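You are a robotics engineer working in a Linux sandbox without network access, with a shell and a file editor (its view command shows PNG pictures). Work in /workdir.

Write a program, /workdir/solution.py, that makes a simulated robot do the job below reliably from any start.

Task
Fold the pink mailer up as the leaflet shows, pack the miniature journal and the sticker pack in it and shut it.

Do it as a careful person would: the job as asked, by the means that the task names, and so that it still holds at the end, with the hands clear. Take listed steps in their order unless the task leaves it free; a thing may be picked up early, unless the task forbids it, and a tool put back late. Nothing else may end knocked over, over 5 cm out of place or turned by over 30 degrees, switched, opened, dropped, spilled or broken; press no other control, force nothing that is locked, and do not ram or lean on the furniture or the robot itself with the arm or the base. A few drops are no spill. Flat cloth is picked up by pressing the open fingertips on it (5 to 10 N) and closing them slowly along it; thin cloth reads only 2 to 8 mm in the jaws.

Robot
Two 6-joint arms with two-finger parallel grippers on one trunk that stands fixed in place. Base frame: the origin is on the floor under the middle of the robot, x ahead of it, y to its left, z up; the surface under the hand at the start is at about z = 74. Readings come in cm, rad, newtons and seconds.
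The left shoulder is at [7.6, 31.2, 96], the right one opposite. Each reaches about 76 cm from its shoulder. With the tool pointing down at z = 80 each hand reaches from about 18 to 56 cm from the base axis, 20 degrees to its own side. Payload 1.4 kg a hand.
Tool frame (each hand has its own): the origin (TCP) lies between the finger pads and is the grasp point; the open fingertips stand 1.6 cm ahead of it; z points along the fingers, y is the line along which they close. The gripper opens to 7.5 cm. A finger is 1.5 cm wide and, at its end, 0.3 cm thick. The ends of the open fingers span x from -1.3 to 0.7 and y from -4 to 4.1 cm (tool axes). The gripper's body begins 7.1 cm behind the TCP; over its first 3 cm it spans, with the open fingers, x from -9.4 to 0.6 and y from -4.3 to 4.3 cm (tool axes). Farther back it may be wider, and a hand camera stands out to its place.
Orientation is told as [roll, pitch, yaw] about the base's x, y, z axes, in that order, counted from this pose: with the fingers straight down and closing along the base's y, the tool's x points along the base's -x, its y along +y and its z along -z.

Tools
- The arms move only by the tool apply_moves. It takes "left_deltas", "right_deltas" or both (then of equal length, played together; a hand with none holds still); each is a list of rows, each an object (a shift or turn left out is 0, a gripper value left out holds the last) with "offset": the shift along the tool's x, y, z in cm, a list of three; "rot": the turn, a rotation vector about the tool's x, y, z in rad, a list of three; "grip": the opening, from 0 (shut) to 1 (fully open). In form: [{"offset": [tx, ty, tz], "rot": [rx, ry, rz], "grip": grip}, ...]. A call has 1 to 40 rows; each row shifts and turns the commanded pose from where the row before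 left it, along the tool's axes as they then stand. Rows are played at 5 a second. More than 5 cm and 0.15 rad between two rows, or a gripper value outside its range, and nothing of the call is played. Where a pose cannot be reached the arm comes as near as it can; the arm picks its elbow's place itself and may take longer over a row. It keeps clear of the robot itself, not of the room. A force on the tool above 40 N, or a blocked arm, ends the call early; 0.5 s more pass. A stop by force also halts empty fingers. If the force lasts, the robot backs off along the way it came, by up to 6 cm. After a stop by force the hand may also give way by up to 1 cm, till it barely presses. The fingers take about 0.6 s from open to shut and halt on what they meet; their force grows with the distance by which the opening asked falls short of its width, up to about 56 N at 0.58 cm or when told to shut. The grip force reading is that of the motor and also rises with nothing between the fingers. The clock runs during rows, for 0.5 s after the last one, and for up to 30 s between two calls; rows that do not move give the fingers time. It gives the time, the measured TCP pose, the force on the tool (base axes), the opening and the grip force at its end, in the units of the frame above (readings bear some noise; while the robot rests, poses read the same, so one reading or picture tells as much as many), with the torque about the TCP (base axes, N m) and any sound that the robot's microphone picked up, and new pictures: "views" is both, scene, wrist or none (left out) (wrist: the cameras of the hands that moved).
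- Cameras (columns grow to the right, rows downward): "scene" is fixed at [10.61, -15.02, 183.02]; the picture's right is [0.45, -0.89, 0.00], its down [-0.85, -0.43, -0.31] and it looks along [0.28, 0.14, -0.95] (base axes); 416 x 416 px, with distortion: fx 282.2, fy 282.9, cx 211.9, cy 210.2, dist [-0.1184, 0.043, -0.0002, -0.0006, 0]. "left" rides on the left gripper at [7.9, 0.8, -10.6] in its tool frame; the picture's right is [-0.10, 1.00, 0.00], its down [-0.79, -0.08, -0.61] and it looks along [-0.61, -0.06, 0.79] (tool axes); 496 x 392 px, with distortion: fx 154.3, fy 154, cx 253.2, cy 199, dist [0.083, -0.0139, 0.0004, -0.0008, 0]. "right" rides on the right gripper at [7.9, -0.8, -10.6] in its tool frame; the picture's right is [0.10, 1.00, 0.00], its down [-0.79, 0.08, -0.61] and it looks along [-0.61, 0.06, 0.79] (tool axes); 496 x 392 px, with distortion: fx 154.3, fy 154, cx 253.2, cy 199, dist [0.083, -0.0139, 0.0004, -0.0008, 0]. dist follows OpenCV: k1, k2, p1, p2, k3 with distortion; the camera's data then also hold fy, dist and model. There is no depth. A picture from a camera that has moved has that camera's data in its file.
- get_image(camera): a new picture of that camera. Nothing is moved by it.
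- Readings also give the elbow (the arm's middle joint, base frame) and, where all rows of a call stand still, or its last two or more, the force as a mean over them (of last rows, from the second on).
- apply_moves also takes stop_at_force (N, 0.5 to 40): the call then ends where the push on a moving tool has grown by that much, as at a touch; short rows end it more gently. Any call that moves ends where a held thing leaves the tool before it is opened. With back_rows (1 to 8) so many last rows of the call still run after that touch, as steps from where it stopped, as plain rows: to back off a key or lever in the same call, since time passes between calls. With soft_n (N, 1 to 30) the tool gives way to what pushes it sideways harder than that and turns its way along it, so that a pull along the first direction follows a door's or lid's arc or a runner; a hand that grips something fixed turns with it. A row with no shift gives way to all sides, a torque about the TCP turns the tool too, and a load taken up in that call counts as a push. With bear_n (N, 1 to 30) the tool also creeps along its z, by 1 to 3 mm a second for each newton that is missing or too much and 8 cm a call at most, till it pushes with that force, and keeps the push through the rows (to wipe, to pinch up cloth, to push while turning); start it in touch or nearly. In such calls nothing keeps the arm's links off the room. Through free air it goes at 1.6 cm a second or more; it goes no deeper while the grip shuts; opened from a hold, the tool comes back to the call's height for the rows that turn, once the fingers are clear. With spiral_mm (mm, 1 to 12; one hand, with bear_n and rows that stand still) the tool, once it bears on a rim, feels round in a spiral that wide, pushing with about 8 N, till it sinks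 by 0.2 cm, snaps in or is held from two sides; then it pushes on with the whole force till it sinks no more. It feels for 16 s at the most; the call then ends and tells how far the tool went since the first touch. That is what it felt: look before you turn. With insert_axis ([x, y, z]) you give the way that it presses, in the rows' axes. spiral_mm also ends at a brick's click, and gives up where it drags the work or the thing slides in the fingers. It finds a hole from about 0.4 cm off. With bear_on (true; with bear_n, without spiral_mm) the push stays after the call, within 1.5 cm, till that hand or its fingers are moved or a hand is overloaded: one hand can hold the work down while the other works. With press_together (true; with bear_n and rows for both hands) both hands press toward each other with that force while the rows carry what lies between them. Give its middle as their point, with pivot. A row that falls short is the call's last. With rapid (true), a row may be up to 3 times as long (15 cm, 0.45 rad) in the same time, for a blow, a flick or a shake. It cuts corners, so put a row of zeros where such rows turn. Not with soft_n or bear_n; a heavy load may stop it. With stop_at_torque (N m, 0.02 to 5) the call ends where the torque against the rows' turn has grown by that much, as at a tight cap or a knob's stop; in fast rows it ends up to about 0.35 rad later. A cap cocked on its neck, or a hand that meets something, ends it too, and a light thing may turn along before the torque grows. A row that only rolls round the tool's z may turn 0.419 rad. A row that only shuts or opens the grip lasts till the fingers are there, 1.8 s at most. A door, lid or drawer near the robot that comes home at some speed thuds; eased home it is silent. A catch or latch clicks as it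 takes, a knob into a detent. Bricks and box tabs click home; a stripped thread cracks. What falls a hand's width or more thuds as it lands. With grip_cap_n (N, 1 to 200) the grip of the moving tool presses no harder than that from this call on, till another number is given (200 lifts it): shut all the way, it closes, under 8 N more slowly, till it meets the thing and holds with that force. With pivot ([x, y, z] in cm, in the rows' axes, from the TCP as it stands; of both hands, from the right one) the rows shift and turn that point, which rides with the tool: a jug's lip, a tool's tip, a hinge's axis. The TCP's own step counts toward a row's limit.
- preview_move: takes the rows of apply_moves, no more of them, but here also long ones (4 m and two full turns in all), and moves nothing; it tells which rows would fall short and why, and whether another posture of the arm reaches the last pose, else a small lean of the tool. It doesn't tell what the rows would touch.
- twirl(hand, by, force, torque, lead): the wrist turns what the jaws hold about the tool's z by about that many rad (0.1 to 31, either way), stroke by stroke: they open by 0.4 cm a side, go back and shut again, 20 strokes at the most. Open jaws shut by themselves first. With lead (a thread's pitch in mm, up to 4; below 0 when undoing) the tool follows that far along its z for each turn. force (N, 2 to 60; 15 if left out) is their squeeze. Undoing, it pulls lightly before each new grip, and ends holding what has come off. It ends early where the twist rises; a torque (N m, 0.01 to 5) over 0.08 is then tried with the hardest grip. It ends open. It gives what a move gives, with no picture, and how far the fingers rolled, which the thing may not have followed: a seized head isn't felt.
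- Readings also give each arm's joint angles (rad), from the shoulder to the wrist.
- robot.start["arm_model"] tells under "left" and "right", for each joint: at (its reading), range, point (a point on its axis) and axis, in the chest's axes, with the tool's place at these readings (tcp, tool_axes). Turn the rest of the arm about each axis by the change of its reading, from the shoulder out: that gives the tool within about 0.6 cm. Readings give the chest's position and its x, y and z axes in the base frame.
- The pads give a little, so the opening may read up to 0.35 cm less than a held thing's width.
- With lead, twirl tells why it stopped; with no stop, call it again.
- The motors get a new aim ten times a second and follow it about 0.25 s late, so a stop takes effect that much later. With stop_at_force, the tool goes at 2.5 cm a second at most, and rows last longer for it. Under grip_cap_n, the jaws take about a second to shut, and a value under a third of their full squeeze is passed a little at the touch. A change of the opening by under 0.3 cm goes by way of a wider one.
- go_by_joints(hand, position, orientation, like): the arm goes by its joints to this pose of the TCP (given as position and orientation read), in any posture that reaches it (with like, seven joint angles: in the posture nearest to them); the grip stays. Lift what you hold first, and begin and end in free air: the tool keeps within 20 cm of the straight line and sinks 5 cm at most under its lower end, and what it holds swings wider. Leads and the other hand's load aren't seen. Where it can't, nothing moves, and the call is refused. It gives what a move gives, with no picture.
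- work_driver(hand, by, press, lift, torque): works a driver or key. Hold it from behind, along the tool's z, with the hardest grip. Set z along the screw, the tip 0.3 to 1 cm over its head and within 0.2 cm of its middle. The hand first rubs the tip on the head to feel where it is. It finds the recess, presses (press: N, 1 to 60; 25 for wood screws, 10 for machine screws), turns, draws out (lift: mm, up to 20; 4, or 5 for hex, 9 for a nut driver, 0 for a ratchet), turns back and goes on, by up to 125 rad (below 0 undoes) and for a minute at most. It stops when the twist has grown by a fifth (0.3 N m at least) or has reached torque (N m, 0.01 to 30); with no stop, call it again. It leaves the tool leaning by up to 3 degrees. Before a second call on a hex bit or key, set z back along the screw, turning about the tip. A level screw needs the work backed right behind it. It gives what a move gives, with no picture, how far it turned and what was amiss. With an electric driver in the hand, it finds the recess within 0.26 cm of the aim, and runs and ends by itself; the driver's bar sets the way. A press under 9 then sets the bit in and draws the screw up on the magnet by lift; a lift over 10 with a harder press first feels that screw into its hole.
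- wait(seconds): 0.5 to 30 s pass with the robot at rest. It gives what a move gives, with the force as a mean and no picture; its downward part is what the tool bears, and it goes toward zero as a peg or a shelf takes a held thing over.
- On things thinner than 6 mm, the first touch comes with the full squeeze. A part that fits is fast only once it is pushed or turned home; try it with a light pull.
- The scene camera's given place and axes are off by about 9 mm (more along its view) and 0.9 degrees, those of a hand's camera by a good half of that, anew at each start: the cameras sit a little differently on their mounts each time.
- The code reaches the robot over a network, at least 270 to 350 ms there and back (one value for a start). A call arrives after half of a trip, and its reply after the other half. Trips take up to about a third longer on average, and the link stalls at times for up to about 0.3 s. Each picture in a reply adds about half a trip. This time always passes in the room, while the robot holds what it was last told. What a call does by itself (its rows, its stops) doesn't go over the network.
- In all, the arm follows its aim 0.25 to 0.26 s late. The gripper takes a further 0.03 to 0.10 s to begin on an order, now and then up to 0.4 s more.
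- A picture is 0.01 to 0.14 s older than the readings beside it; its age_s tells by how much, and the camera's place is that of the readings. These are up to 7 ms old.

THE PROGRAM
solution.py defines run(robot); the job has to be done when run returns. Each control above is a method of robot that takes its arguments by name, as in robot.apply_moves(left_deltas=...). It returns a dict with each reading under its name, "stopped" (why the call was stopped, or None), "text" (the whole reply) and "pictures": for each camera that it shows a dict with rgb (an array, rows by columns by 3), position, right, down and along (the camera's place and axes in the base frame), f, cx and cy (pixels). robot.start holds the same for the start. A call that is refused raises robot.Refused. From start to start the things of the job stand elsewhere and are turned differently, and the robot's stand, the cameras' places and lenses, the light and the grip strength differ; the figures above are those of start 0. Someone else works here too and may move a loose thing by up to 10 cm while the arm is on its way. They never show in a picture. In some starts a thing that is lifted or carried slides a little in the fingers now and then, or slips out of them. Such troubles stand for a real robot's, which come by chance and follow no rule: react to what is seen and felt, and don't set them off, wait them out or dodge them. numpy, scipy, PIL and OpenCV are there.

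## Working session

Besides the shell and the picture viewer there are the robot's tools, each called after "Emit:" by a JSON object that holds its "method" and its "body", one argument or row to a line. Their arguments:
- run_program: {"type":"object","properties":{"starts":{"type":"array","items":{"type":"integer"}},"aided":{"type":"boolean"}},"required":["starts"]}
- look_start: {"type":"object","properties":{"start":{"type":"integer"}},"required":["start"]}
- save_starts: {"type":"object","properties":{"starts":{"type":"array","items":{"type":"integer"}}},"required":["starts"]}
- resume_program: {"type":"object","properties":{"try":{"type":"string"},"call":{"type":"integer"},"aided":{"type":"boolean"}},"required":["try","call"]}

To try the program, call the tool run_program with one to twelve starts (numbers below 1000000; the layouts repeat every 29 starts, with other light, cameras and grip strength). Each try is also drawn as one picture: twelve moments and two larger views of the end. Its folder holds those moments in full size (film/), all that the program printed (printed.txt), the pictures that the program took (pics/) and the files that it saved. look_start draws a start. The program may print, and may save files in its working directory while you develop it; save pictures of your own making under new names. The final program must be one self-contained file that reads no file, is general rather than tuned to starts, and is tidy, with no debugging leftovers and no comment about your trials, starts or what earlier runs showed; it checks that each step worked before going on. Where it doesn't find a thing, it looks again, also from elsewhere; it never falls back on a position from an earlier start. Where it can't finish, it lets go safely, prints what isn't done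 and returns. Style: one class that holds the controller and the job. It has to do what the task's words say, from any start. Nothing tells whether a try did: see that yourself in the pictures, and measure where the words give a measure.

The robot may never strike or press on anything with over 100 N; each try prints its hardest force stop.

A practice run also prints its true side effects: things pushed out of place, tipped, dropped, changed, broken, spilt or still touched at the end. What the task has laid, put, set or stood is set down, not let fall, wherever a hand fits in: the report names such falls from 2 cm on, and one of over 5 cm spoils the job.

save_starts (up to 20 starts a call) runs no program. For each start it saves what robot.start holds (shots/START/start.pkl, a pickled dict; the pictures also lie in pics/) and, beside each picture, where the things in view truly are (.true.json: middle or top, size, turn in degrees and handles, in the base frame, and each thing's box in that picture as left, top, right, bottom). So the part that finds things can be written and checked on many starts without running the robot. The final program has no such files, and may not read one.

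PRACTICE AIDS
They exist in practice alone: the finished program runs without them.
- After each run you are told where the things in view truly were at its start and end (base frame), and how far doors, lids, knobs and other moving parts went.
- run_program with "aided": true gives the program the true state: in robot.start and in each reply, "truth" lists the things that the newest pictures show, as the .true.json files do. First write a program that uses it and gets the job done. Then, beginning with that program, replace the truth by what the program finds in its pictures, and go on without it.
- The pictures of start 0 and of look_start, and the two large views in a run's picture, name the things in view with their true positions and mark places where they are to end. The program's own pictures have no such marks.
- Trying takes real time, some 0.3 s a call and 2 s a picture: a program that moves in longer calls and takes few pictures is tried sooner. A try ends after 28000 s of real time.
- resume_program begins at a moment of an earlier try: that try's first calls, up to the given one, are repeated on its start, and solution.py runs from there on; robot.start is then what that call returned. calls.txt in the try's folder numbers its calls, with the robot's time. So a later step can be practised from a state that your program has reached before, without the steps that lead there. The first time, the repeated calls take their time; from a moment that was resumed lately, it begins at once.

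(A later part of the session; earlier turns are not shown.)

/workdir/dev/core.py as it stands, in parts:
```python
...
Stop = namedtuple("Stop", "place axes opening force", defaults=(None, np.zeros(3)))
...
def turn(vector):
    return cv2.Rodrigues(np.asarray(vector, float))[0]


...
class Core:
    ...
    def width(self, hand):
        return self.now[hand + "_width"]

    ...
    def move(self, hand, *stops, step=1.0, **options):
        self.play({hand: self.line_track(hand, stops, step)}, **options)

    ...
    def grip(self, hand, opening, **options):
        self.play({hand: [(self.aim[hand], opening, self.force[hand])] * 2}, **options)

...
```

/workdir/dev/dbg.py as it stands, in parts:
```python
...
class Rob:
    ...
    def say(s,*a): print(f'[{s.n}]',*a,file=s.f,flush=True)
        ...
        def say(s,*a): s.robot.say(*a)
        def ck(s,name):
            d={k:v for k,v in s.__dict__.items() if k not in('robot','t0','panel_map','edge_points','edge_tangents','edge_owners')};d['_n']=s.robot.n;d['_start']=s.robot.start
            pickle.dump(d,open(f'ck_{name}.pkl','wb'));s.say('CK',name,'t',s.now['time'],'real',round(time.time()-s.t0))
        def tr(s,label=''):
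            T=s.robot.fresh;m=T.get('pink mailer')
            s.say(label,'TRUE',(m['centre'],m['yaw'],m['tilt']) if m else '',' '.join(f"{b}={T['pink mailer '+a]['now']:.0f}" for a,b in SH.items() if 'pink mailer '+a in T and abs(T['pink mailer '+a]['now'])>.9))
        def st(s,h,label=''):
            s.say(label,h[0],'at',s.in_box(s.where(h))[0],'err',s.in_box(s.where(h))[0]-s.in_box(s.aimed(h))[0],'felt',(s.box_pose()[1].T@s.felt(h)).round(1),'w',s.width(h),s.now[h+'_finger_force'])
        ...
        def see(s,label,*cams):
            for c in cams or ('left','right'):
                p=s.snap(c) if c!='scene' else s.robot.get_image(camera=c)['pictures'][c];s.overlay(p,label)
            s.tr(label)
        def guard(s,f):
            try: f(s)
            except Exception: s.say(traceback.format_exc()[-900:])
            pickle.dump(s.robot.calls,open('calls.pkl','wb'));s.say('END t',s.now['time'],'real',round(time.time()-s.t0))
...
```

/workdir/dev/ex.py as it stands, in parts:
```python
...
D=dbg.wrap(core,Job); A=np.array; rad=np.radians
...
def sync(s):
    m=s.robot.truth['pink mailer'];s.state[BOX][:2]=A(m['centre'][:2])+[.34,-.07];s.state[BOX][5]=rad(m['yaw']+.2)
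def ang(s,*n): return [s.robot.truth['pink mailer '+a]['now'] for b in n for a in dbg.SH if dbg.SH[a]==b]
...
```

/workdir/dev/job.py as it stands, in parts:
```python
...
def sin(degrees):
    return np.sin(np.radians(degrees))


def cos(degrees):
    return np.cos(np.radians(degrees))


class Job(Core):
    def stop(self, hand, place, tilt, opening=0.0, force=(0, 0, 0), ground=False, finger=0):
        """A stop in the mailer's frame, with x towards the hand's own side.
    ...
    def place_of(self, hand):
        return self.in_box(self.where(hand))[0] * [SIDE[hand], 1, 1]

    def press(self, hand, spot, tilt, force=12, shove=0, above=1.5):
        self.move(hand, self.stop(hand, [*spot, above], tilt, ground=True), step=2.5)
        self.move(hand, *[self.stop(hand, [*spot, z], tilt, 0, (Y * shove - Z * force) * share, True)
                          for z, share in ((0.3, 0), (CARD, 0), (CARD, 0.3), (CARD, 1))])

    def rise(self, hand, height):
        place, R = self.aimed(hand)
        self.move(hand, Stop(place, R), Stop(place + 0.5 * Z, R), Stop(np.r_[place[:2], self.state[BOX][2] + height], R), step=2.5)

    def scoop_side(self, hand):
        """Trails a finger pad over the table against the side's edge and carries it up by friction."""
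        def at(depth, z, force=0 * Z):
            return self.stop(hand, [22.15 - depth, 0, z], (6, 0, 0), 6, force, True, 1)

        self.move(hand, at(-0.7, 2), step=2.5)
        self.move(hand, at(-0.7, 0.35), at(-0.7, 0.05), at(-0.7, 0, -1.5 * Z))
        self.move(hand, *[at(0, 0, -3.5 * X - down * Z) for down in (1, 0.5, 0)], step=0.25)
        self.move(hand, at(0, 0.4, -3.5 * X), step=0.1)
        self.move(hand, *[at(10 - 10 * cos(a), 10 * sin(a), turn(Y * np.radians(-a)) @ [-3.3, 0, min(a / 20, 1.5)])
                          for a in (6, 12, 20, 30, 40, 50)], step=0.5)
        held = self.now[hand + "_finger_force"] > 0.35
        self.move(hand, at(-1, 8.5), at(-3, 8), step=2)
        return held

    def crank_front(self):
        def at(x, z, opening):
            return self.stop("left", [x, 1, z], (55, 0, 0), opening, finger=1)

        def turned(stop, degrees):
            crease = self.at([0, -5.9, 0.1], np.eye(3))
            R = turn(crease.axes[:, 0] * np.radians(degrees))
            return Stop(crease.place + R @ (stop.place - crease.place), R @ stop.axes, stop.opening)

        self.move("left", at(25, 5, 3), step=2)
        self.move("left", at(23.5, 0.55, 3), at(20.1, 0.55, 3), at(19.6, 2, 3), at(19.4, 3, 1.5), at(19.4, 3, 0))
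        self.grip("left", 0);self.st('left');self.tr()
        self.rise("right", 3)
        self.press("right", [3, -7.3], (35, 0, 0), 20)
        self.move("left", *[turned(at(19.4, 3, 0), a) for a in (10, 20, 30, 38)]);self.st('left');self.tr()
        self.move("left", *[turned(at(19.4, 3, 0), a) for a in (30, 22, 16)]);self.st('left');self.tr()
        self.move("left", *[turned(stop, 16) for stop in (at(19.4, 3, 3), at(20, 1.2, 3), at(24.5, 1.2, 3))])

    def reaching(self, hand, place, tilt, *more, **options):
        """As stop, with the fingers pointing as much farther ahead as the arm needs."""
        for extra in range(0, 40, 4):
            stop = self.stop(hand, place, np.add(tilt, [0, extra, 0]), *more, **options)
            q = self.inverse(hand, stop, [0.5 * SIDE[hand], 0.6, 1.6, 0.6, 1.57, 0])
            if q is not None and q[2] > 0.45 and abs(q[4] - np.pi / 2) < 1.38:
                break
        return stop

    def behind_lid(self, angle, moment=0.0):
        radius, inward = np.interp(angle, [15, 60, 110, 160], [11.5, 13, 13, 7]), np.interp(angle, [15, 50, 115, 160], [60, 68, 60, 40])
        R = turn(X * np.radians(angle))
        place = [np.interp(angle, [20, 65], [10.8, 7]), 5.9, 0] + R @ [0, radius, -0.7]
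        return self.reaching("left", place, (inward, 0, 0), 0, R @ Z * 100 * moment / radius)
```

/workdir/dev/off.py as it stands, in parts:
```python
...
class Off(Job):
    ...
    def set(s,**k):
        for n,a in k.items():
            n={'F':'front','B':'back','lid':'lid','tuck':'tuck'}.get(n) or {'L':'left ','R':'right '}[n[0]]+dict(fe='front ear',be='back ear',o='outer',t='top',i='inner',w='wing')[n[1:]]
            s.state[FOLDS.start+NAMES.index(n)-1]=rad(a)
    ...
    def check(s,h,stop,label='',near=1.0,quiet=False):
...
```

```bash
cd /workdir && dev/L
```

```text
/workdir/runs/037_start1
[93] 6 (6,) 0.5 0.0/0.0 z0.10 n0.19 f2.1|1.3/1.3 z0.38 n0.16 f2.2|3.0/5.7 z1.03 n0.13 f1.3|
[98] 6 (6, 12, 20) 0.5 0.0/2.3 z0.34 n-0.08 f2.0|1.0/3.3 z0.56 n-0.05 f1.8|9.6/25.1 z3.73 n-0.06 f1.8|
[103] 6 (6, 12, 20) 0.17 0.1/0.1 z0.12 n0.14 f1.8|1.8/1.9 z0.50 n0.14 f2.2|8.8/23.2 z3.46 n0.10 f1.1|
[108] 5 (6, 12, 20) 0.17 0.5/0.4 z0.20 n0.06 f1.6|2.2/2.9 z0.65 n0.05 f1.6|9.5/22.2 z3.44 n0.05 f1.0|
[113] 6 (12, 20) 0.5 0.0/0.6 z0.16 n0.10 f1.6|1.3/1.9 z0.44 n0.12 f1.8|8.6/24.5 z3.56 n0.11 f2.4|
[118] 6 (6, 12, 20, 30, 40, 50) 0.5 0.5/0.6 z0.22 n0.05 f2.4|2.0/2.3 z0.56 n0.02 f2.2|18.6/66.6 z7.80 n-0.07 f0.9|
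[119]  TRUE ([37.6, -0.7, 74.1], -84.0, 0) Lo=3 Lt=11
[119] END t 274.3 real 68
```

```bash
cd /workdir && python3 - <<'E'
import re
s=open('dev/job.py').read()
a=s.index("    def scoop_side");b=s.index("    def crank_front")
s=s[:a]+'''    def scoop_side(self, hand, y=0.0, lean=6):
        """Trails a finger pad over the table against the side's edge and carries it up by friction."""
        def at(depth, z, force=0 * Z):
            return self.stop(hand, [22.15 - depth, y, z], (lean, 0, 0), 6, force, True, 1)

        def arc(*angles):
            self.move(hand, *[at(10 - 10 * cos(a), 10 * sin(a), turn(Y * np.radians(-a)) @ [-3.5, 0, min(a / 20, 1.5)])
                              for a in angles], step=0.5)
            return self.now[hand + "_finger_force"] > 0.45

        self.move(hand, at(-0.7, 2), step=2.5)
        self.move(hand, at(-0.7, 0.35), at(-0.7, 0.05), at(-0.7, 0, -1.5 * Z))
        self.move(hand, *[at(0, 0, -3.5 * X - down * Z) for down in (1, 0.5, 0)], step=0.25)
        self.move(hand, at(0, 0.4, -3.5 * X), step=0.1)
        held = arc(6, 12) and arc(20, 30, 40) and (arc(50, 55) or True)
        self.move(hand, at(-1.5, self.place_of(hand)[2]), step=2)
        return held

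'''+s[b:]
open('dev/job.py','w').write(s)
E
cat > solution.py <<'E'
import sys; sys.path.insert(0,'/workdir/dev')
from ex import *
I=np.interp
def exp(s):
    assert s.scoop_side('left') or s.say('again') or s.scoop_side('left',.5,5) or s.scoop_side('left',-.5,8)
    s.tr();s.ck('scooped');s.crank_front();s.tr();s.ck('cranked');assert ang(s,'F')[0]>5
    h='left';s.move(h,s.reaching(h,[24,10,3],(55,0,0)),s.reaching(h,[17,17.4,2.2],(58,0,0)),step=2.5);s.see('lid','left');s.move(h,s.behind_lid(18),s.behind_lid(24));s.st(h);s.tr()
    s.rise('right',3);s.tr();s.press('right',[3,-4],(38,15,90),25,above=3);s.tr();sync(s);s.ck('under');assert ang(s,'B')[0]>5
    for a in (35,50,65,80,95,106): s.move(h,s.behind_lid(a,.25));s.st(h,a);s.tr()
    s.move(h,*[s.behind_lid(a) for a in (90,75,60,50)]);s.rise('right',3);s.tr();sync(s);s.press('right',[14,-2],(50,0,0),25,above=3);s.ck('half')
    for a in (65,80,95,110,125,140,152,160): s.move(h,s.behind_lid(a,I(a,[55,106],[0,.25])));s.st(h,a);s.tr()
    s.see('bover','left','right');s.move(h,*[s.behind_lid(a) for a in (150,135,120,105,90,75,65)],s.reaching(h,[18,12,12],(55,0,0)));s.rise('right',9);sync(s);s.see('back','left','right');s.ck('back')
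def run(robot): D(robot,'/workdir/runs/034_start1/ck_hold.pkl').guard(exp)
E
```

```text
(no output)
```

Emit:
{"method": "resume_program", "body": {
  "try": "034_start1",
  "call": 88,
  "aided": true
}}

```text
start 1: the program ran to its end; ended at 251 s after 21 calls; force stops 0; side effects: mailer is still touched; picture: runs/038_start1/film.png
truly, at the start (base frame, cm): pink mailer middle [37.6, -0.7, 74.1], turned -84.0 degrees; miniature journal middle [31.5, 42.5, 74.9], turned 28.0 degrees; pink mailer inside top [38.0, -0.7, 74.3], turned -84.0 degrees; sticker pack middle [26.7, -28.2, 74.8], turned 44.0 degrees; pink mailer right front ear middle [30.2, -13.7, 74.1], turned to -0.0 degrees (shut 90.0, open 0.0); pink mailer left inner wall middle [35.6, 18.5, 74.1], turned to 0.0 degrees (shut 90.0, open 0.0); pink mailer left wall top middle [35.9, 15.3, 74.1], turned to 0.0 degrees (shut 90.0, open 0.0); pink mailer left outer wall middle [36.2, 12.0, 74.1], turned to -0.0 degrees (shut 90.0, open 0.0); pink mailer right outer wall middle [38.9, -13.4, 74.1], turned to -0.0 degrees (shut 90.0, open 0.0); pink mailer right wall top middle [39.2, -16.7, 74.1], turned to 0.0 degrees (shut 90.0, open 0.0); pink mailer right inner wall middle [39.6, -19.9, 74.1], turned to 0.0 degrees (shut 90.0, open 0.0); pink mailer left front ear middle [27.6, 10.4, 74.1], turned to -0.0 degrees (shut 90.0, open 0.0); pink mailer left back ear middle [45.0, 12.2, 74.1], turned to 0.0 degrees (shut 90.0, open 0.0); pink mailer front wall middle [28.8, -1.6, 74.1], turned to 0.0 degrees (shut 90.0, open 0.0); pink mailer right back ear middle [47.5, -11.8, 74.1], turned to 0.0 degrees (shut 90.0, open 0.0); pink mailer left lid wing middle [54.0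, 11.9, 74.1], turned to 0.0 degrees (shut 90.0, open 0.0)
truly, at the end (base frame, cm): pink mailer middle [37.6, -0.7, 74.1], turned -84.0 degrees; miniature journal middle [31.5, 42.5, 74.9], turned 28.0 degrees; pink mailer inside top [38.0, -0.7, 74.3], turned -84.0 degrees; sticker pack middle [26.7, -28.2, 74.8], turned 44.0 degrees; pink mailer back wall middle [46.4, 0.2, 74.2], turned to 0.0 degrees (shut 90.0, open 0.0); pink mailer left inner wall middle [35.6, 18.5, 74.3], turned to 0.3 degrees (shut 90.0, open 0.0); pink mailer front wall middle [28.8, -1.7, 74.2], turned to 0.1 degrees (shut 90.0, open 0.0); pink mailer left wall top middle [35.9, 15.3, 74.2], turned to 0.2 degrees (shut 90.0, open 0.0); pink mailer right outer wall middle [38.9, -13.5, 74.2], turned to 0.2 degrees (shut 90.0, open 0.0); pink mailer left outer wall middle [36.3, 12.0, 74.2], turned to 0.8 degrees (shut 90.0, open 0.0); pink mailer right back ear middle [47.5, -11.9, 74.2], turned to 0.0 degrees (shut 90.0, open 0.0); pink mailer right front ear middle [30.2, -13.7, 74.2], turned to 0.0 degrees (shut 90.0, open 0.0); pink mailer right wall top middle [39.3, -16.7, 74.2], turned to -0.0 degrees (shut 90.0, open 0.0); pink mailer left front ear middle [27.7, 10.4, 74.2], turned to 0.0 degrees (shut 90.0, open 0.0); pink mailer left back ear middle [45.0, 12.2, 74.2], turned to 0.0 degrees (shut 90.0, open 0.0); pink mailer right inner wall middle [39.6, -19.9, 74.2], turned to -0.0 degrees (shut 90.0, open 0.0)
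truly, parts that move: pink mailer right front ear turns from 90 (shut) to 0 (open) degrees: -0 at the start, -0 to -0 on the way, 0 at the end; pink mailer left inner wall turns from 90 (shut) to 0 (open) degrees: 0 at the start, -0.9 to 4 on the way, 0.3 at the end; pink mailer left wall top turns from 90 (shut) to 0 (open) degrees: 0 at the start, -0.9 to 4.5 on the way, 0.2 at the end; pink mailer left outer wall turns from 90 (shut) to 0 (open) degrees: -0 at the start, -0 to 5.7 on the way, 0.8 at the end; pink mailer right outer wall turns from 90 (shut) to 0 (open) degrees: -0 at the start, -0 to 0.2 on the way, 0.2 at the end; pink mailer right wall top turns from 90 (shut) to 0 (open) degrees: 0 at the start, 0 to 0 on the way, -0 at the end; pink mailer right inner wall turns from 90 (shut) to 0 (open) degrees: 0 at the start, 0 to 0 on the way, -0 at the end; pink mailer left front ear turns from 90 (shut) to 0 (open) degrees: -0 at the start, -0 to -0 on the way, 0 at the end
```

```bash
cd /workdir && dev/L; dev/V 3 .5 ''
```

```text
/workdir/runs/038_start1
[95] again
[109] Traceback (most recent call last):
  File "/workdir/dev/dbg.py", line 63, in guard
    try: f(s)
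         ~^^^
  File "solution.py", line 5, in exp
    assert s.scoop_side('left') or s.say('again') or s.scoop_side('left',.5,5) or s.scoop_side('left',-.5,8)
           ^^^^^^^^^^^^^^^^^^^^^^^^^^^^^^^^^^^^^^^^^^^^^^^^^^^^^^^^^^^^^^^^^^^^^^^^^^^^^^^^^^^^^^^^^^^^^^^^^
AssertionError
[109] END t 250.7 real 35
```

View /workdir/view/a.png

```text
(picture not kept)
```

```bash
cd /workdir && sed -i 's/@ \[-3.5, 0, min(a \/ 20, 1.5)\])/@ [-min(3.5 + a \/ 6, 6.5), 0, min(a \/ 30, 1)])/; s/held = arc(6, 12) and arc(20, 30, 40) and (arc(50, 55) or True)/held = arc(6, 12) and arc(20, 30) and (arc(38, 46) or True);self.tr()/' dev/job.py
```

```text
(no output)
```

Emit:
{"method": "resume_program", "body": {
  "try": "034_start1",
  "call": 88,
  "aided": true
}}

```text
start 1: the program ran to its end; ended at 325 s after 54 calls; force stops 0; side effects: none; picture: runs/039_start1/film.png
truly, at the start (base frame, cm): pink mailer middle [37.6, -0.7, 74.1], turned -84.0 degrees; miniature journal middle [31.5, 42.5, 74.9], turned 28.0 degrees; pink mailer inside top [38.0, -0.7, 74.3], turned -84.0 degrees; sticker pack middle [26.7, -28.2, 74.8], turned 44.0 degrees; pink mailer right front ear middle [30.2, -13.7, 74.1], turned to -0.0 degrees (shut 90.0, open 0.0); pink mailer left inner wall middle [35.6, 18.5, 74.1], turned to 0.0 degrees (shut 90.0, open 0.0); pink mailer left wall top middle [35.9, 15.3, 74.1], turned to 0.0 degrees (shut 90.0, open 0.0); pink mailer left outer wall middle [36.2, 12.0, 74.1], turned to -0.0 degrees (shut 90.0, open 0.0); pink mailer right outer wall middle [38.9, -13.4, 74.1], turned to -0.0 degrees (shut 90.0, open 0.0); pink mailer right wall top middle [39.2, -16.7, 74.1], turned to 0.0 degrees (shut 90.0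, open 0.0); pink mailer right inner wall middle [39.6, -19.9, 74.1], turned to 0.0 degrees (shut 90.0, open 0.0); pink mailer left front ear middle [27.6, 10.4, 74.1], turned to -0.0 degrees (shut 90.0, open 0.0); pink mailer left back ear middle [45.0, 12.2, 74.1], turned to 0.0 degrees (shut 90.0, open 0.0); pink mailer front wall middle [28.8, -1.6, 74.1], turned to 0.0 degrees (shut 90.0, open 0.0); pink mailer right back ear middle [47.5, -11.8, 74.1], turned to 0.0 degrees (shut 90.0, open 0.0); pink mailer left lid wing middle [54.0, 11.9, 74.1], turned to 0.0 degrees (shut 90.0, open 0.0)
truly, at the end (base frame, cm): pink mailer middle [36.8, -2.1, 74.2], turned -87.0 degrees; miniature journal middle [31.5, 42.5, 74.9], turned 28.0 degrees; pink mailer inside top [37.2, -2.1, 74.3], turned -87.0 degrees; sticker pack middle [26.7, -28.2, 74.8], turned 44.0 degrees; pink mailer right wall top middle [37.7, -18.2, 74.2], turned to 0.9 degrees (shut 90.0, open 0.0); pink mailer right outer wall middle [37.5, -14.9, 74.2], turned to -0.0 degrees (shut 90.0, open 0.0); pink mailer right inner wall middle [37.8, -21.4, 74.2], turned to 0.0 degrees (shut 90.0, open 0.0); pink mailer right front ear middle [28.8, -14.7, 74.8], turned to 0.9 degrees (shut 90.0, open 0.0); pink mailer right back ear middle [46.2, -13.8, 74.2], turned to 0.5 degrees (shut 90.0, open 0.0); pink mailer left back ear middle [44.9, 10.4, 74.2], turned to 0.0 degrees (shut 90.0, open 0.0); pink mailer left lid wing middle [53.9, 9.2, 75.5], turned to 38.7 degrees (shut 90.0, open 0.0); pink mailer left inner wall middle [35.8, 17.0, 75.3], turned to 1.1 degrees (shut 90.0, open 0.0); pink mailer left wall top middle [35.9, 13.9, 74.3], turned to 16.2 degrees (shut 90.0, open 0.0); pink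 mailer left outer wall middle [36.1, 10.6, 74.2], turned to 0.6 degrees (shut 90.0, open 0.0); pink mailer front wall middle [28.1, -2.6, 74.8], turned to 12.2 degrees (shut 90.0, open 0.0); pink mailer back wall middle [45.7, -1.7, 74.2], turned to -0.0 degrees (shut 90.0, open 0.0)
truly, parts that move: pink mailer right front ear turns from 90 (shut) to 0 (open) degrees: -0 at the start, -0 to 0.9 on the way, 0.9 at the end; pink mailer left inner wall turns from 90 (shut) to 0 (open) degrees: 0 at the start, -1.1 to 14.7 on the way, 1.1 at the end; pink mailer left wall top turns from 90 (shut) to 0 (open) degrees: 0 at the start, 0 to 38.9 on the way, 16.2 at the end; pink mailer left outer wall turns from 90 (shut) to 0 (open) degrees: -0 at the start, -0 to 14.8 on the way, 0.6 at the end; pink mailer right outer wall turns from 90 (shut) to 0 (open) degrees: -0 at the start, -0.1 to 4.3 on the way, -0 at the end; pink mailer right wall top turns from 90 (shut) to 0 (open) degrees: 0 at the start, 0 to 0.9 on the way, 0.9 at the end; pink mailer right inner wall turns from 90 (shut) to 0 (open) degrees: 0 at the start, 0 to 0 on the way, 0 at the end; pink mailer left front ear turns from 90 (shut) to 0 (open) degrees: -0 at the start, -0 to 0.1 on the way, 0.1 at the end
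```

```bash
cd /workdir && dev/L; dev/V 3 .5 ''
```

```text
/workdir/runs/039_start1
[94]  TRUE ([37.6, -0.7, 74.1], -84.0, 0) Li=-1
[95] again
[102]  TRUE ([37.6, -0.7, 74.1], -84.0, 0) Lo=10 Lt=39 Li=15
[103]  TRUE ([37.6, -0.7, 74.1], -84.0, 0) Lt=14
[103] CK scooped t 238.1 real 30
[106]  l at [-19.14   0.81   3.  ] err [ 0.26 -0.19  0.  ] felt [-1.7 -0.2  0.5] w 0.2 56.6
[106]  TRUE ([37.6, -0.7, 74.1], -84.0, 0) Lo=10 Lt=21 Li=3
[110]  l at [-19.51  -2.93   6.28] err [-0.11 -0.68 -0.36] felt [ 3.6  3.1 -0.9] w 0.22 57.1
[110]  TRUE ([36.5, -0.2, 77.1], -82.0, 31) F=31 Lo=15 Lt=19 Ro=4
[111]  l at [-19.51  -0.57   4.63] err [-0.11 -0.51 -0.16] felt [ 1.7  0.5 -1.2] w 0.21 57.1
[111]  TRUE ([37.3, -0.2, 75.4], -83.0, 12) F=12 Lo=13 Lt=19 Li=2 Ro=3
[112]  TRUE ([37.4, -0.2, 74.8], -83.0, 6) F=6 Lo=2 Lt=17 Li=1 Ro=2
[112] CK cranked t 259.2 real 52
[114] lid TRUE ([37.4, -0.2, 74.8], -83.0, 6) F=6 Lt=17 Ro=2
[115]  l at [-12.1   17.67   3.27] err [-1.64  0.7  -0.89] felt [ 4.9 -0.3  0.4] w 0.0 42.9
[115]  TRUE ([37.7, -0.5, 75.3], -85.0, 12) F=12 Lo=2 Lw=5 Ro=2
[116]  TRUE ([36.9, -1.9, 75.6], -87.0, 12) F=12 Lo=1 Lw=3 Ro=1
[118]  TRUE ([37.2, -1.9, 74.1], -87.0, 0) F=12 B=13 lid=5 Lo=1 Lw=26
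[118] CK under t 274.9 real 65
[119] 35 l at [-10.31  16.36   5.74] err [-0.78  0.09 -0.66] felt [ 2.4 -0.7  2.5] w 0.0 44.3
[119]  TRUE ([37.2, -1.9, 74.1], -87.0, 0) F=12 B=8 lid=5 Lo=1 Lw=75
[120] 50 l at [-8.09 13.97  9.92] err [ 0.18 -0.61  0.67] felt [0.6 0.4 0.4] w 0.0 43.9
[120]  TRUE ([37.2, -1.8, 74.1], -87.0, 0) F=12 Lo=1 Lw=39
[121] 65 l at [-6.64 11.23 12.18] err [ 0.36 -0.8   0.69] felt [ 0.   0.3 -0.4] w 0.0 43.8
[121]  TRUE ([37.2, -1.8, 74.1], -87.0, 0) F=12 Lo=1 Lw=39
[122] 80 l at [-6.74  8.04 12.96] err [ 0.26 -0.81  0.28] felt [ 0.3  0.2 -0.6] w 0.0 44.1
[122]  TRUE ([37.2, -1.8, 74.1], -87.0, 0) F=12 Lo=1 Lt=16 Lw=39
[123] 95 l at [-6.85  4.46 12.95] err [ 0.15 -1.01 -0.07] felt [ 0.4  0.4 -0.5] w 0.0 43.9
[123]  TRUE ([37.2, -1.8, 74.1], -87.0, 0) F=12 Lo=1 Lt=16 Li=1
[124] 106 l at [-7.11  1.9  12.51] err [-0.11 -1.09 -0.17] felt [ 1.4  0.4 -1. ] w 0.0 43.8
[124]  TRUE ([37.2, -1.8, 74.1], -87.0, 0) F=12 Lo=1 Lt=16 Li=1
[126]  TRUE ([36.8, -2.2, 74.2], -87.0, 0) F=12 Lw=39
[128] CK half t 298.9 real 80
[129] 65 l at [-6.97 11.79 11.75] err [ 0.03 -0.24  0.26] felt [ 0.2 -0.1 -0.7] w 0.0 43.8
[129]  TRUE ([36.8, -2.2, 74.1], -87.0, 0) F=12 Lt=16 Lw=39
[130] 80 l at [-6.95  8.4  12.9 ] err [ 0.05 -0.45  0.22] felt [ 0.5  0.  -0.8] w 0.0 44.1
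[130]  TRUE ([36.8, -2.2, 74.1], -87.0, 0) F=12 Lt=16 Lw=39
[131] 95 l at [-6.92  4.6  13.01] err [ 0.08 -0.86 -0.  ] felt [ 0.3  0.1 -0.6] w 0.0 43.8
[131]  TRUE ([36.8, -2.2, 74.1], -87.0, 0) F=12 Lt=16 Li=1 Lw=39
[132] 110 l at [-7.1   0.99 12.14] err [-0.1  -1.12 -0.31] felt [ 1.   0.3 -0.8] w 0.0 43.4
[132]  TRUE ([36.8, -2.2, 74.1], -87.0, 0) F=12 Lt=16 Li=1
[133] 125 l at [-7.2  -1.15  9.19] err [-0.2  -1.2  -0.39] felt [ 0.8  0.2 -1. ] w 0.0 43.5
[133]  TRUE ([36.8, -2.2, 74.1], -87.0, 0) F=12 Lt=16 Li=1
[134] 140 l at [-7.47 -2.16  5.85] err [-0.47 -1.31 -0.72] felt [ 0.7  0.  -1. ] w 0.0 43.9
[134]  TRUE ([36.8, -2.2, 74.1], -87.0, 0) F=12 Lt=16 Li=1
[135] 152 l at [-7.8  -2.24  3.28] err [-0.8  -1.44 -1.07] felt [ 1.   0.1 -1.2] w 0.0 43.9
[135]  TRUE ([36.8, -2.2, 74.1], -87.0, 0) F=12 Lt=16 Li=1
[136] 160 l at [-7.87 -1.75  1.83] err [-0.87 -1.32 -1.22] felt [ 0.5  0.1 -1. ] w 0.0 43.6
[136]  TRUE ([36.8, -2.1, 74.1], -87.0, 0) F=12 Lt=16 Li=1
[138] bover TRUE ([36.8, -2.1, 74.1], -87.0, 0) F=12 Lt=16 Li=1
[142] back TRUE ([36.8, -2.1, 74.2], -87.0, 0) F=12 Lt=16 Li=1 Lw=39
[142] CK back t 323.3 real 105
[142] END t 323.3 real 105
```

View /workdir/view/a.png

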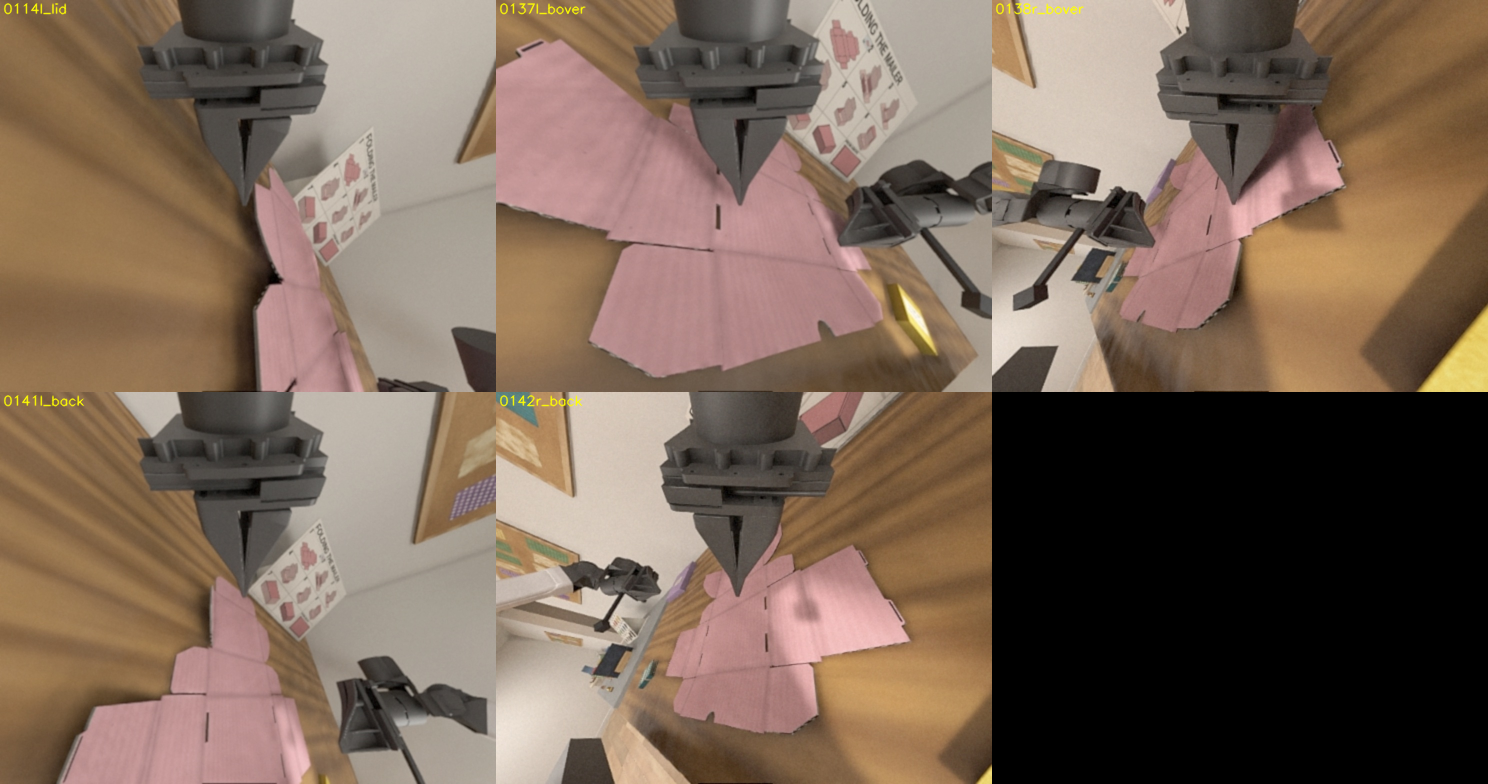

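```bash
cd /workdir && python3 - <<'E'
s=open('dev/job.py').read()
a=s.index("    def crank_front");b=s.index("    def reaching")
s=s[:a]+'''    def turned(self, stop, crease, degrees):
        """A stop turned about the front or back crease."""
        hinge = self.at([0, crease, 0.1], np.eye(3))
        R = turn(hinge.axes[:, 0] * np.radians(degrees))
        return Stop(hinge.place + R @ (stop.place - hinge.place), R @ stop.axes, stop.opening, R @ stop.force)

    def crank_front(self):
        def at(x, z, opening):
            return self.stop("left", [x, 1, z], (55, 0, 0), opening, finger=1)

        self.move("left", at(25, 5, 3), step=2)
        self.move("left", at(23.5, 0.55, 3), at(20.1, 0.55, 3), at(19.6, 2, 3), at(19.4, 3, 1.5), at(19.4, 3, 0))
        self.grip("left", 0);self.st('left');self.tr()
        self.rise("right", 3)
        self.press("right", [3, -7.3], (35, 0, 0), 20)
        self.move("left", *[self.turned(at(19.4, 3, 0), -5.9, a) for a in (10, 20, 30, 42)]);self.st('left');self.tr()
        self.move("left", *[self.turned(at(19.4, 3, 0), -5.9, a) for a in (30, 22, 12)]);self.st('left');self.tr()
        self.move("left", *[self.turned(stop, -5.9, 12) for stop in (at(19.4, 3, 3), at(20, 1.2, 3), at(24.5, 1.2, 3))])

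'''+s[b:]
open('dev/job.py','w').write(s)
E
cat > /tmp/a.py <<'E'
import sys;sys.path.insert(0,'/workdir/dev')
from off import *
for xc in (37,44):
    s=Off(xc);s.set(F=12,Lt=16,Lw=33);print(s.chain['left']['range'].T)
    s.check('right',s.stop('right',[4,-4,.17],(40,0,0),ground=True))
    for a in (10,30,50,70,85,95,105):
        s.set(B=a);s.check('left',s.turned(s.stop('left',[11.2,19.3,1.7],(56,0,0)),5.9,a),a);print('  ',s.aim['left'])
E
python3 /tmp/a.py
```

```text
[[-2.58 -1.54  0.03 -1.54  0.03 -2.06]
 [ 3.02  2.06  3.05  1.54  3.11  2.06]]
 r [ 4.  -4.   0.4] | floor:tip 0.2
10 l [-11.2  18.8   4. ] | left wing:tip -0.0
   [0.07 1.24 0.93 0.7  0.61 0.12]
30 l [-11.2  16.7   8.2] | left wing:tip -0.0
   [0.08 0.84 1.58 0.11 0.64 0.12]
50 l [-11.2  13.3  11.4] | left wing:tip -0.0
   [ 0.09  0.57  2.06 -0.44  0.67  0.1 ]
70 l [-11.2   9.   13.2] | left wing:tip -0.0
   [ 0.12  0.46  2.46 -1.04  0.7   0.06]
85 l [-11.2   5.5  13.6] | left wing:tip -0.0, JOINT3 -0.06
   [ 0.14  0.55  2.68 -1.59  0.73  0.02]
95 l [-11.2   3.1  13.3] | left inner:cam -0.2, left wing:tip -0.0, TABLE:cam 1.0, JOINT3 -0.49
   [ 0.16  0.75  2.77 -2.02  0.75 -0.02]
105 l [-11.2   0.9  12.6] | left inner:cam -1.2, left wing:tip -0.0, TABLE:cam -0.7, JOINT3 -0.92
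   [ 0.18  1.03  2.79 -2.46  0.76 -0.07]
[[-2.58 -1.54  0.03 -1.54  0.03 -2.06]
 [ 3.02  2.06  3.05  1.54  3.11  2.06]]
 r [ 4.  -4.   0.4] | floor:tip 0.2
10 l NO IK
   [0.35 0.33 1.55 1.25 1.58 0.34]
30 l [-11.2  16.7   8.2] | left wing:tip -0.0
   [0.07 1.11 1.04 0.38 0.63 0.1 ]
50 l [-11.2  13.3  11.4] | left wing:tip -0.0
   [ 0.08  0.77  1.69 -0.26  0.66  0.08]
70 l [-11.2   9.   13.2] | left wing:tip -0.0
   [ 0.09  0.61  2.14 -0.87  0.68  0.05]
85 l [-11.2   5.5  13.6] | left wing:tip -0.0
   [ 0.11  0.64  2.39 -1.38  0.7   0.01]
95 l [-11.2   3.1  13.3] | left inner:cam -0.2, left wing:tip -0.0, TABLE:cam 1.0, JOINT3 -0.21
   [ 0.12  0.75  2.5  -1.75  0.71 -0.02]
105 l [-11.2   0.9  12.6] | left inner:cam -1.2, left wing:tip -0.0, TABLE:cam -0.7, JOINT3 -0.59
   [ 0.13  0.93  2.54 -2.12  0.72 -0.05]
```

```bash
cd /workdir && cat > solution.py <<'E'
import sys; sys.path.insert(0,'/workdir/dev')
from ex import *
I=np.interp
def exp(s):
    s.crank_front();s.tr();sync(s);s.ck('cranked');assert ang(s,'F')[0]>5
    h='left';at=lambda x,z,w,f=10:s.stop(h,[x,18.8,z],(55,f,0),w,finger=1)
    s.move(h,s.reaching(h,[25,10,3],(55,0,0),3),at(16.5,2,4),step=2.5);s.move(h,at(16,.7,4));s.see('lid','left')
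    s.move(h,at(12,.7,4),at(11.5,2.5,4),at(11.2,3.6,2),at(11.2,4,0));s.grip(h,0);s.st(h);s.tr();assert s.width(h)>.08
    s.rise('right',3);s.tr();s.press('right',[4,-4],(40,0,0),25,above=3);s.tr();sync(s);s.ck('under')
    def arc(a,w=0,x=11.2,z=1.7):
        st=s.stop(h,[x,19.3,z],(55,0,0),w,[0,0,1]);return s.turned(st,5.9,a)._replace(axes=s.turned(st,5.9,I(a,[10,95],[10,75])).axes)
    for a in (20,35,50,65,80,95): s.move(h,arc(a));s.st(h,a);s.tr()
    s.see('b95','right')
    s.move(h,*[arc(a) for a in (80,65,50)],arc(45,2),arc(45,3,16,4));s.rise('right',3);s.tr();sync(s);s.see('bhalf');s.ck('half')
def run(robot): D(robot,'/workdir/runs/039_start1/ck_scooped.pkl').guard(exp)
E
```

```text
(no output)
```

Emit:
{"method": "resume_program", "body": {
  "try": "039_start1",
  "call": 103,
  "aided": true
}}

```text
start 1: the program ran to its end; ended at 293 s after 28 calls; force stops 0; side effects: none; picture: runs/040_start1/film.png
truly, at the start (base frame, cm): pink mailer middle [37.6, -0.7, 74.1], turned -84.0 degrees; miniature journal middle [31.5, 42.5, 74.9], turned 28.0 degrees; pink mailer inside top [38.0, -0.7, 74.3], turned -84.0 degrees; sticker pack middle [26.7, -28.2, 74.8], turned 44.0 degrees; pink mailer right front ear middle [30.2, -13.7, 74.1], turned to -0.0 degrees (shut 90.0, open 0.0); pink mailer left inner wall middle [35.6, 18.5, 74.1], turned to 0.0 degrees (shut 90.0, open 0.0); pink mailer left wall top middle [35.9, 15.3, 74.1], turned to 0.0 degrees (shut 90.0, open 0.0); pink mailer left outer wall middle [36.2, 12.0, 74.1], turned to -0.0 degrees (shut 90.0, open 0.0); pink mailer right outer wall middle [38.9, -13.4, 74.1], turned to -0.0 degrees (shut 90.0, open 0.0); pink mailer right wall top middle [39.2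, -16.7, 74.1], turned to 0.0 degrees (shut 90.0, open 0.0); pink mailer right inner wall middle [39.6, -19.9, 74.1], turned to 0.0 degrees (shut 90.0, open 0.0); pink mailer left front ear middle [27.6, 10.4, 74.1], turned to -0.0 degrees (shut 90.0, open 0.0); pink mailer left back ear middle [45.0, 12.2, 74.1], turned to 0.0 degrees (shut 90.0, open 0.0); pink mailer front wall middle [28.8, -1.6, 74.1], turned to 0.0 degrees (shut 90.0, open 0.0); pink mailer right back ear middle [47.5, -11.8, 74.1], turned to 0.0 degrees (shut 90.0, open 0.0); pink mailer left lid wing middle [54.0, 11.9, 74.1], turned to 0.0 degrees (shut 90.0, open 0.0)
truly, at the end (base frame, cm): pink mailer middle [37.4, 0.9, 74.1], turned -80.0 degrees; miniature journal middle [31.5, 42.5, 74.9], turned 28.0 degrees; pink mailer inside top [37.8, 0.9, 74.3], turned -80.0 degrees; sticker pack middle [26.7, -28.2, 74.8], turned 44.0 degrees; pink mailer left lid wing middle [50.7, 14.2, 81.1], turned to 17.7 degrees (shut 90.0, open 0.0); pink mailer front wall middle [28.8, -0.7, 74.6], turned to 9.7 degrees (shut 90.0, open 0.0); pink mailer right front ear middle [31.0, -12.6, 74.7], turned to 1.0 degrees (shut 90.0, open 0.0); pink mailer right outer wall middle [39.7, -11.7, 74.2], turned to 0.5 degrees (shut 90.0, open 0.0); pink mailer right wall top middle [40.2, -15.0, 74.2], turned to 0.0 degrees (shut 90.0, open 0.0); pink mailer left back ear middle [43.4, 14.2, 75.7], turned to 0.0 degrees (shut 90.0, open 0.0); pink mailer back wall middle [45.7, 2.4, 75.8], turned to 32.7 degrees (shut 90.0, open 0.0); pink mailer right back ear middle [47.7, -9.6, 75.7], turned to -0.3 degrees (shut 90.0, open 0.0); pink mailer right inner wall middle [40.8, -18.1, 74.2], turned to 0.0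 degrees (shut 90.0, open 0.0); pink mailer lid middle [52.8, 3.6, 80.5], turned to 0.5 degrees (shut 90.0, open 0.0); pink mailer left inner wall middle [34.0, 19.7, 75.4], turned to 1.1 degrees (shut 90.0, open 0.0); pink mailer tuck flap middle [59.7, 4.9, 85.0], turned to -0.0 degrees (shut 90.0, open 0.0)
truly, parts that move: pink mailer right front ear turns from 90 (shut) to 0 (open) degrees: -0 at the start, -0 to 1 on the way, 1 at the end; pink mailer left inner wall turns from 90 (shut) to 0 (open) degrees: 0 at the start, -1.1 to 14.7 on the way, 1.1 at the end; pink mailer left wall top turns from 90 (shut) to 0 (open) degrees: 0 at the start, 0 to 38.9 on the way, 16.7 at the end; pink mailer left outer wall turns from 90 (shut) to 0 (open) degrees: -0 at the start, -0 to 15.1 on the way, 1.6 at the end; pink mailer right outer wall turns from 90 (shut) to 0 (open) degrees: -0 at the start, -0 to 4.4 on the way, 0.5 at the end; pink mailer right wall top turns from 90 (shut) to 0 (open) degrees: 0 at the start, 0 to 0 on the way, 0 at the end; pink mailer right inner wall turns from 90 (shut) to 0 (open) degrees: 0 at the start, 0 to 0 on the way, 0 at the end; pink mailer left front ear turns from 90 (shut) to 0 (open) degrees: -0 at the start, -0 to 0.1 on the way, 0.1 at the end
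```

```bash
cd /workdir && dev/L; dev/V 2 .6 ''
```

```text
/workdir/runs/040_start1
[106]  l at [-19.17   0.75   2.97] err [ 0.23 -0.25 -0.03] felt [-1.3  0.1  0.2] w 0.2 56.9
[106]  TRUE ([37.6, -0.7, 74.1], -84.0, 0) Lo=9 Lt=21 Li=3
[110]  l at [-19.53  -3.6    6.35] err [-0.13 -0.89 -0.53] felt [ 3.9  3.6 -0.2] w 0.23 57.2
[110]  TRUE ([36.3, -0.1, 77.2], -81.0, 32) F=32 Lo=15 Lt=18 Ro=4
[111]  l at [-19.54  -0.02   4.22] err [-0.14 -0.27 -0.15] felt [ 1.7  0.  -1.4] w 0.21 57.2
[111]  TRUE ([37.5, -0.1, 74.9], -83.0, 8) F=8 Lo=13 Lt=19 Li=2 Ro=2
[112]  TRUE ([37.5, -0.1, 74.8], -83.0, 7) F=7 Lo=2 Lt=17 Li=1 Ro=2
[112] CK cranked t 259.8 real 25
[115] lid TRUE ([37.6, -0.1, 74.8], -83.0, 7) F=7 Ro=2
[117]  l at [-10.61  18.15   4.08] err [ 0.59 -0.65  0.08] felt [-1.4  0.8  0.1] w 0.21 57.5
[117]  TRUE ([37.6, -0.1, 74.9], -83.0, 8) F=8 Lw=34 Ro=2
[118]  TRUE ([37.8, 0.5, 74.9], -83.0, 5) F=9 B=1 lid=2 Lw=32 Rfe=1 Ro=2
[120]  TRUE ([37.9, 0.7, 74.3], -83.0, 1) F=9 B=9 lid=-1 Lw=34 Rfe=1 Ro=1
[120] CK under t 273.6 real 40
[121] 20 l at [-10.86  17.37   5.01] err [ 0.34 -0.57 -1.18] felt [-1.9 -0.5  2.5] w 0.21 57.4
[121]  TRUE ([37.8, 0.8, 74.4], -82.0, 3) F=9 B=13 lid=-1 Lw=34 Rfe=1 Ro=1
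[122] 35 l at [-11.09  15.93   8.04] err [ 0.11 -0.03 -1.06] felt [-2.1 -1.9  3.3] w 0.21 56.9
[122]  TRUE ([37.7, 0.9, 74.7], -82.0, 5) F=9 B=23 Lo=2 Lw=35 Rfe=1 Ro=2
[123] 50 l at [-11.46  13.61  10.49] err [-0.26  0.32 -0.9 ] felt [-1.3 -2.6  2.8] w 0.21 56.6
[123]  TRUE ([37.4, 1.0, 75.0], -81.0, 8) F=10 B=33 Lo=2 Lw=35 Rfe=1 Ro=2
[124] 65 l at [-11.93  10.75  12.14] err [-0.73  0.63 -0.78] felt [ 0.4 -2.7  2.3] w 0.21 57.3
[124]  TRUE ([37.0, 1.1, 75.0], -79.0, 8) F=10 B=46 lid=-2 Lo=2 Lw=34 Rfe=1 Ro=2
[125] 80 l at [-12.37   7.55  12.69] err [-1.16  0.9  -0.89] felt [ 2.9 -2.1  1.3] w 0.2 57.1
[125]  TRUE ([36.6, 1.3, 74.7], -76.0, 6) F=10 B=60 lid=-2 Lo=2 Lw=33 Rfe=1 Ro=2
[126] 95 l at [-12.5    4.16  12.37] err [-1.3   1.02 -0.94] felt [ 2.9 -2.8  1.9] w 0.2 56.8
[126]  TRUE ([36.0, 1.5, 74.3], -73.0, 1) F=10 B=77 lid=-2 Lo=2 Lw=30 Rfe=1 Ro=2
[127] b95 TRUE ([36.0, 1.5, 74.3], -73.0, 1) F=10 B=78 lid=-2 Lo=2 Lw=30 Rfe=1 Ro=2
[129]  TRUE ([37.4, 0.9, 74.1], -80.0, 0) F=10 B=33 Li=1 Lw=18 Rfe=1
[131] bhalf TRUE ([37.4, 0.9, 74.1], -80.0, 0) F=10 B=33 Li=1 Lw=18 Rfe=1
[131] CK half t 291.3 real 65
[131] END t 291.3 real 65
```

View /workdir/view/a.png

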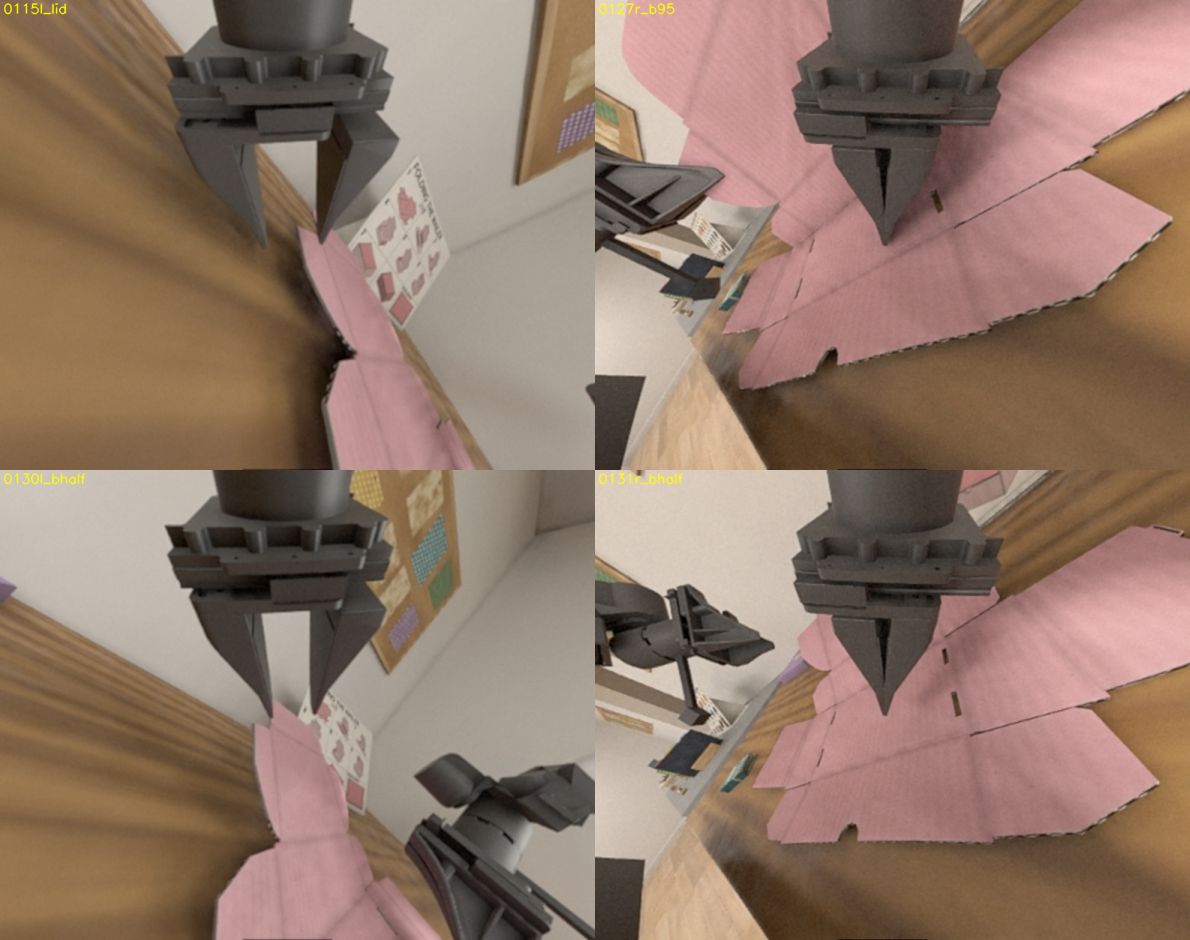

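```bash
cd /workdir && python3 - <<'E'
s=open('dev/job.py').read()
s=s.replace("np.interp(angle, [15, 60, 110, 160], [11.5, 13, 13, 7]), np.interp(angle, [15, 50, 115, 160], [60, 68, 60, 40])","np.interp(angle, [110, 165], [13, 10]), np.interp(angle, [15, 30, 115, 160], [62, 68, 60, 40])").replace("[np.interp(angle, [20, 65], [10.8, 7]), 5.9, 0]","[6, 5.9, 0]")
open('dev/job.py','w').write(s)
E
cat > solution.py <<'E'
import sys; sys.path.insert(0,'/workdir/dev')
from ex import *
I=np.interp
def exp(s):
    h='left';s.press('right',[2,-2.5],(48,0,0),28,above=3)
    s.move(h,s.reaching(h,[19,15,9],(60,0,0)),s.reaching(h,[18,18,4],(62,0,0)),s.behind_lid(18),s.behind_lid(30),step=2);s.st(h);s.tr()
    for a in (45,60,75,90,105): s.move(h,s.behind_lid(a,I(a,[33,80],[0,.3])));s.st(h,a);s.tr()
    s.move(h,*[s.behind_lid(a) for a in (90,75,60,45)]);s.rise('right',3);s.tr();sync(s);s.press('right',[14,-2],(50,0,0),28,above=3);s.ck('half')
    for a in (65,80,95,110,125,140,152,165): s.move(h,s.behind_lid(a,I(a,[50,106],[0,.3])));s.st(h,a);s.tr()
    s.see('bover','left','right');s.move(h,*[s.behind_lid(a) for a in (150,135,120,105,90,75,62)],s.reaching(h,[18,12,12],(55,0,0)),step=2);s.rise('right',9);sync(s);s.see('back','left','right');s.ck('back')
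    s.now=s.robot.wait(seconds=10);s.see('later','right')
def run(robot): D(robot,'/workdir/runs/040_start1/ck_half.pkl').guard(exp)
E
```

```text
(no output)
```

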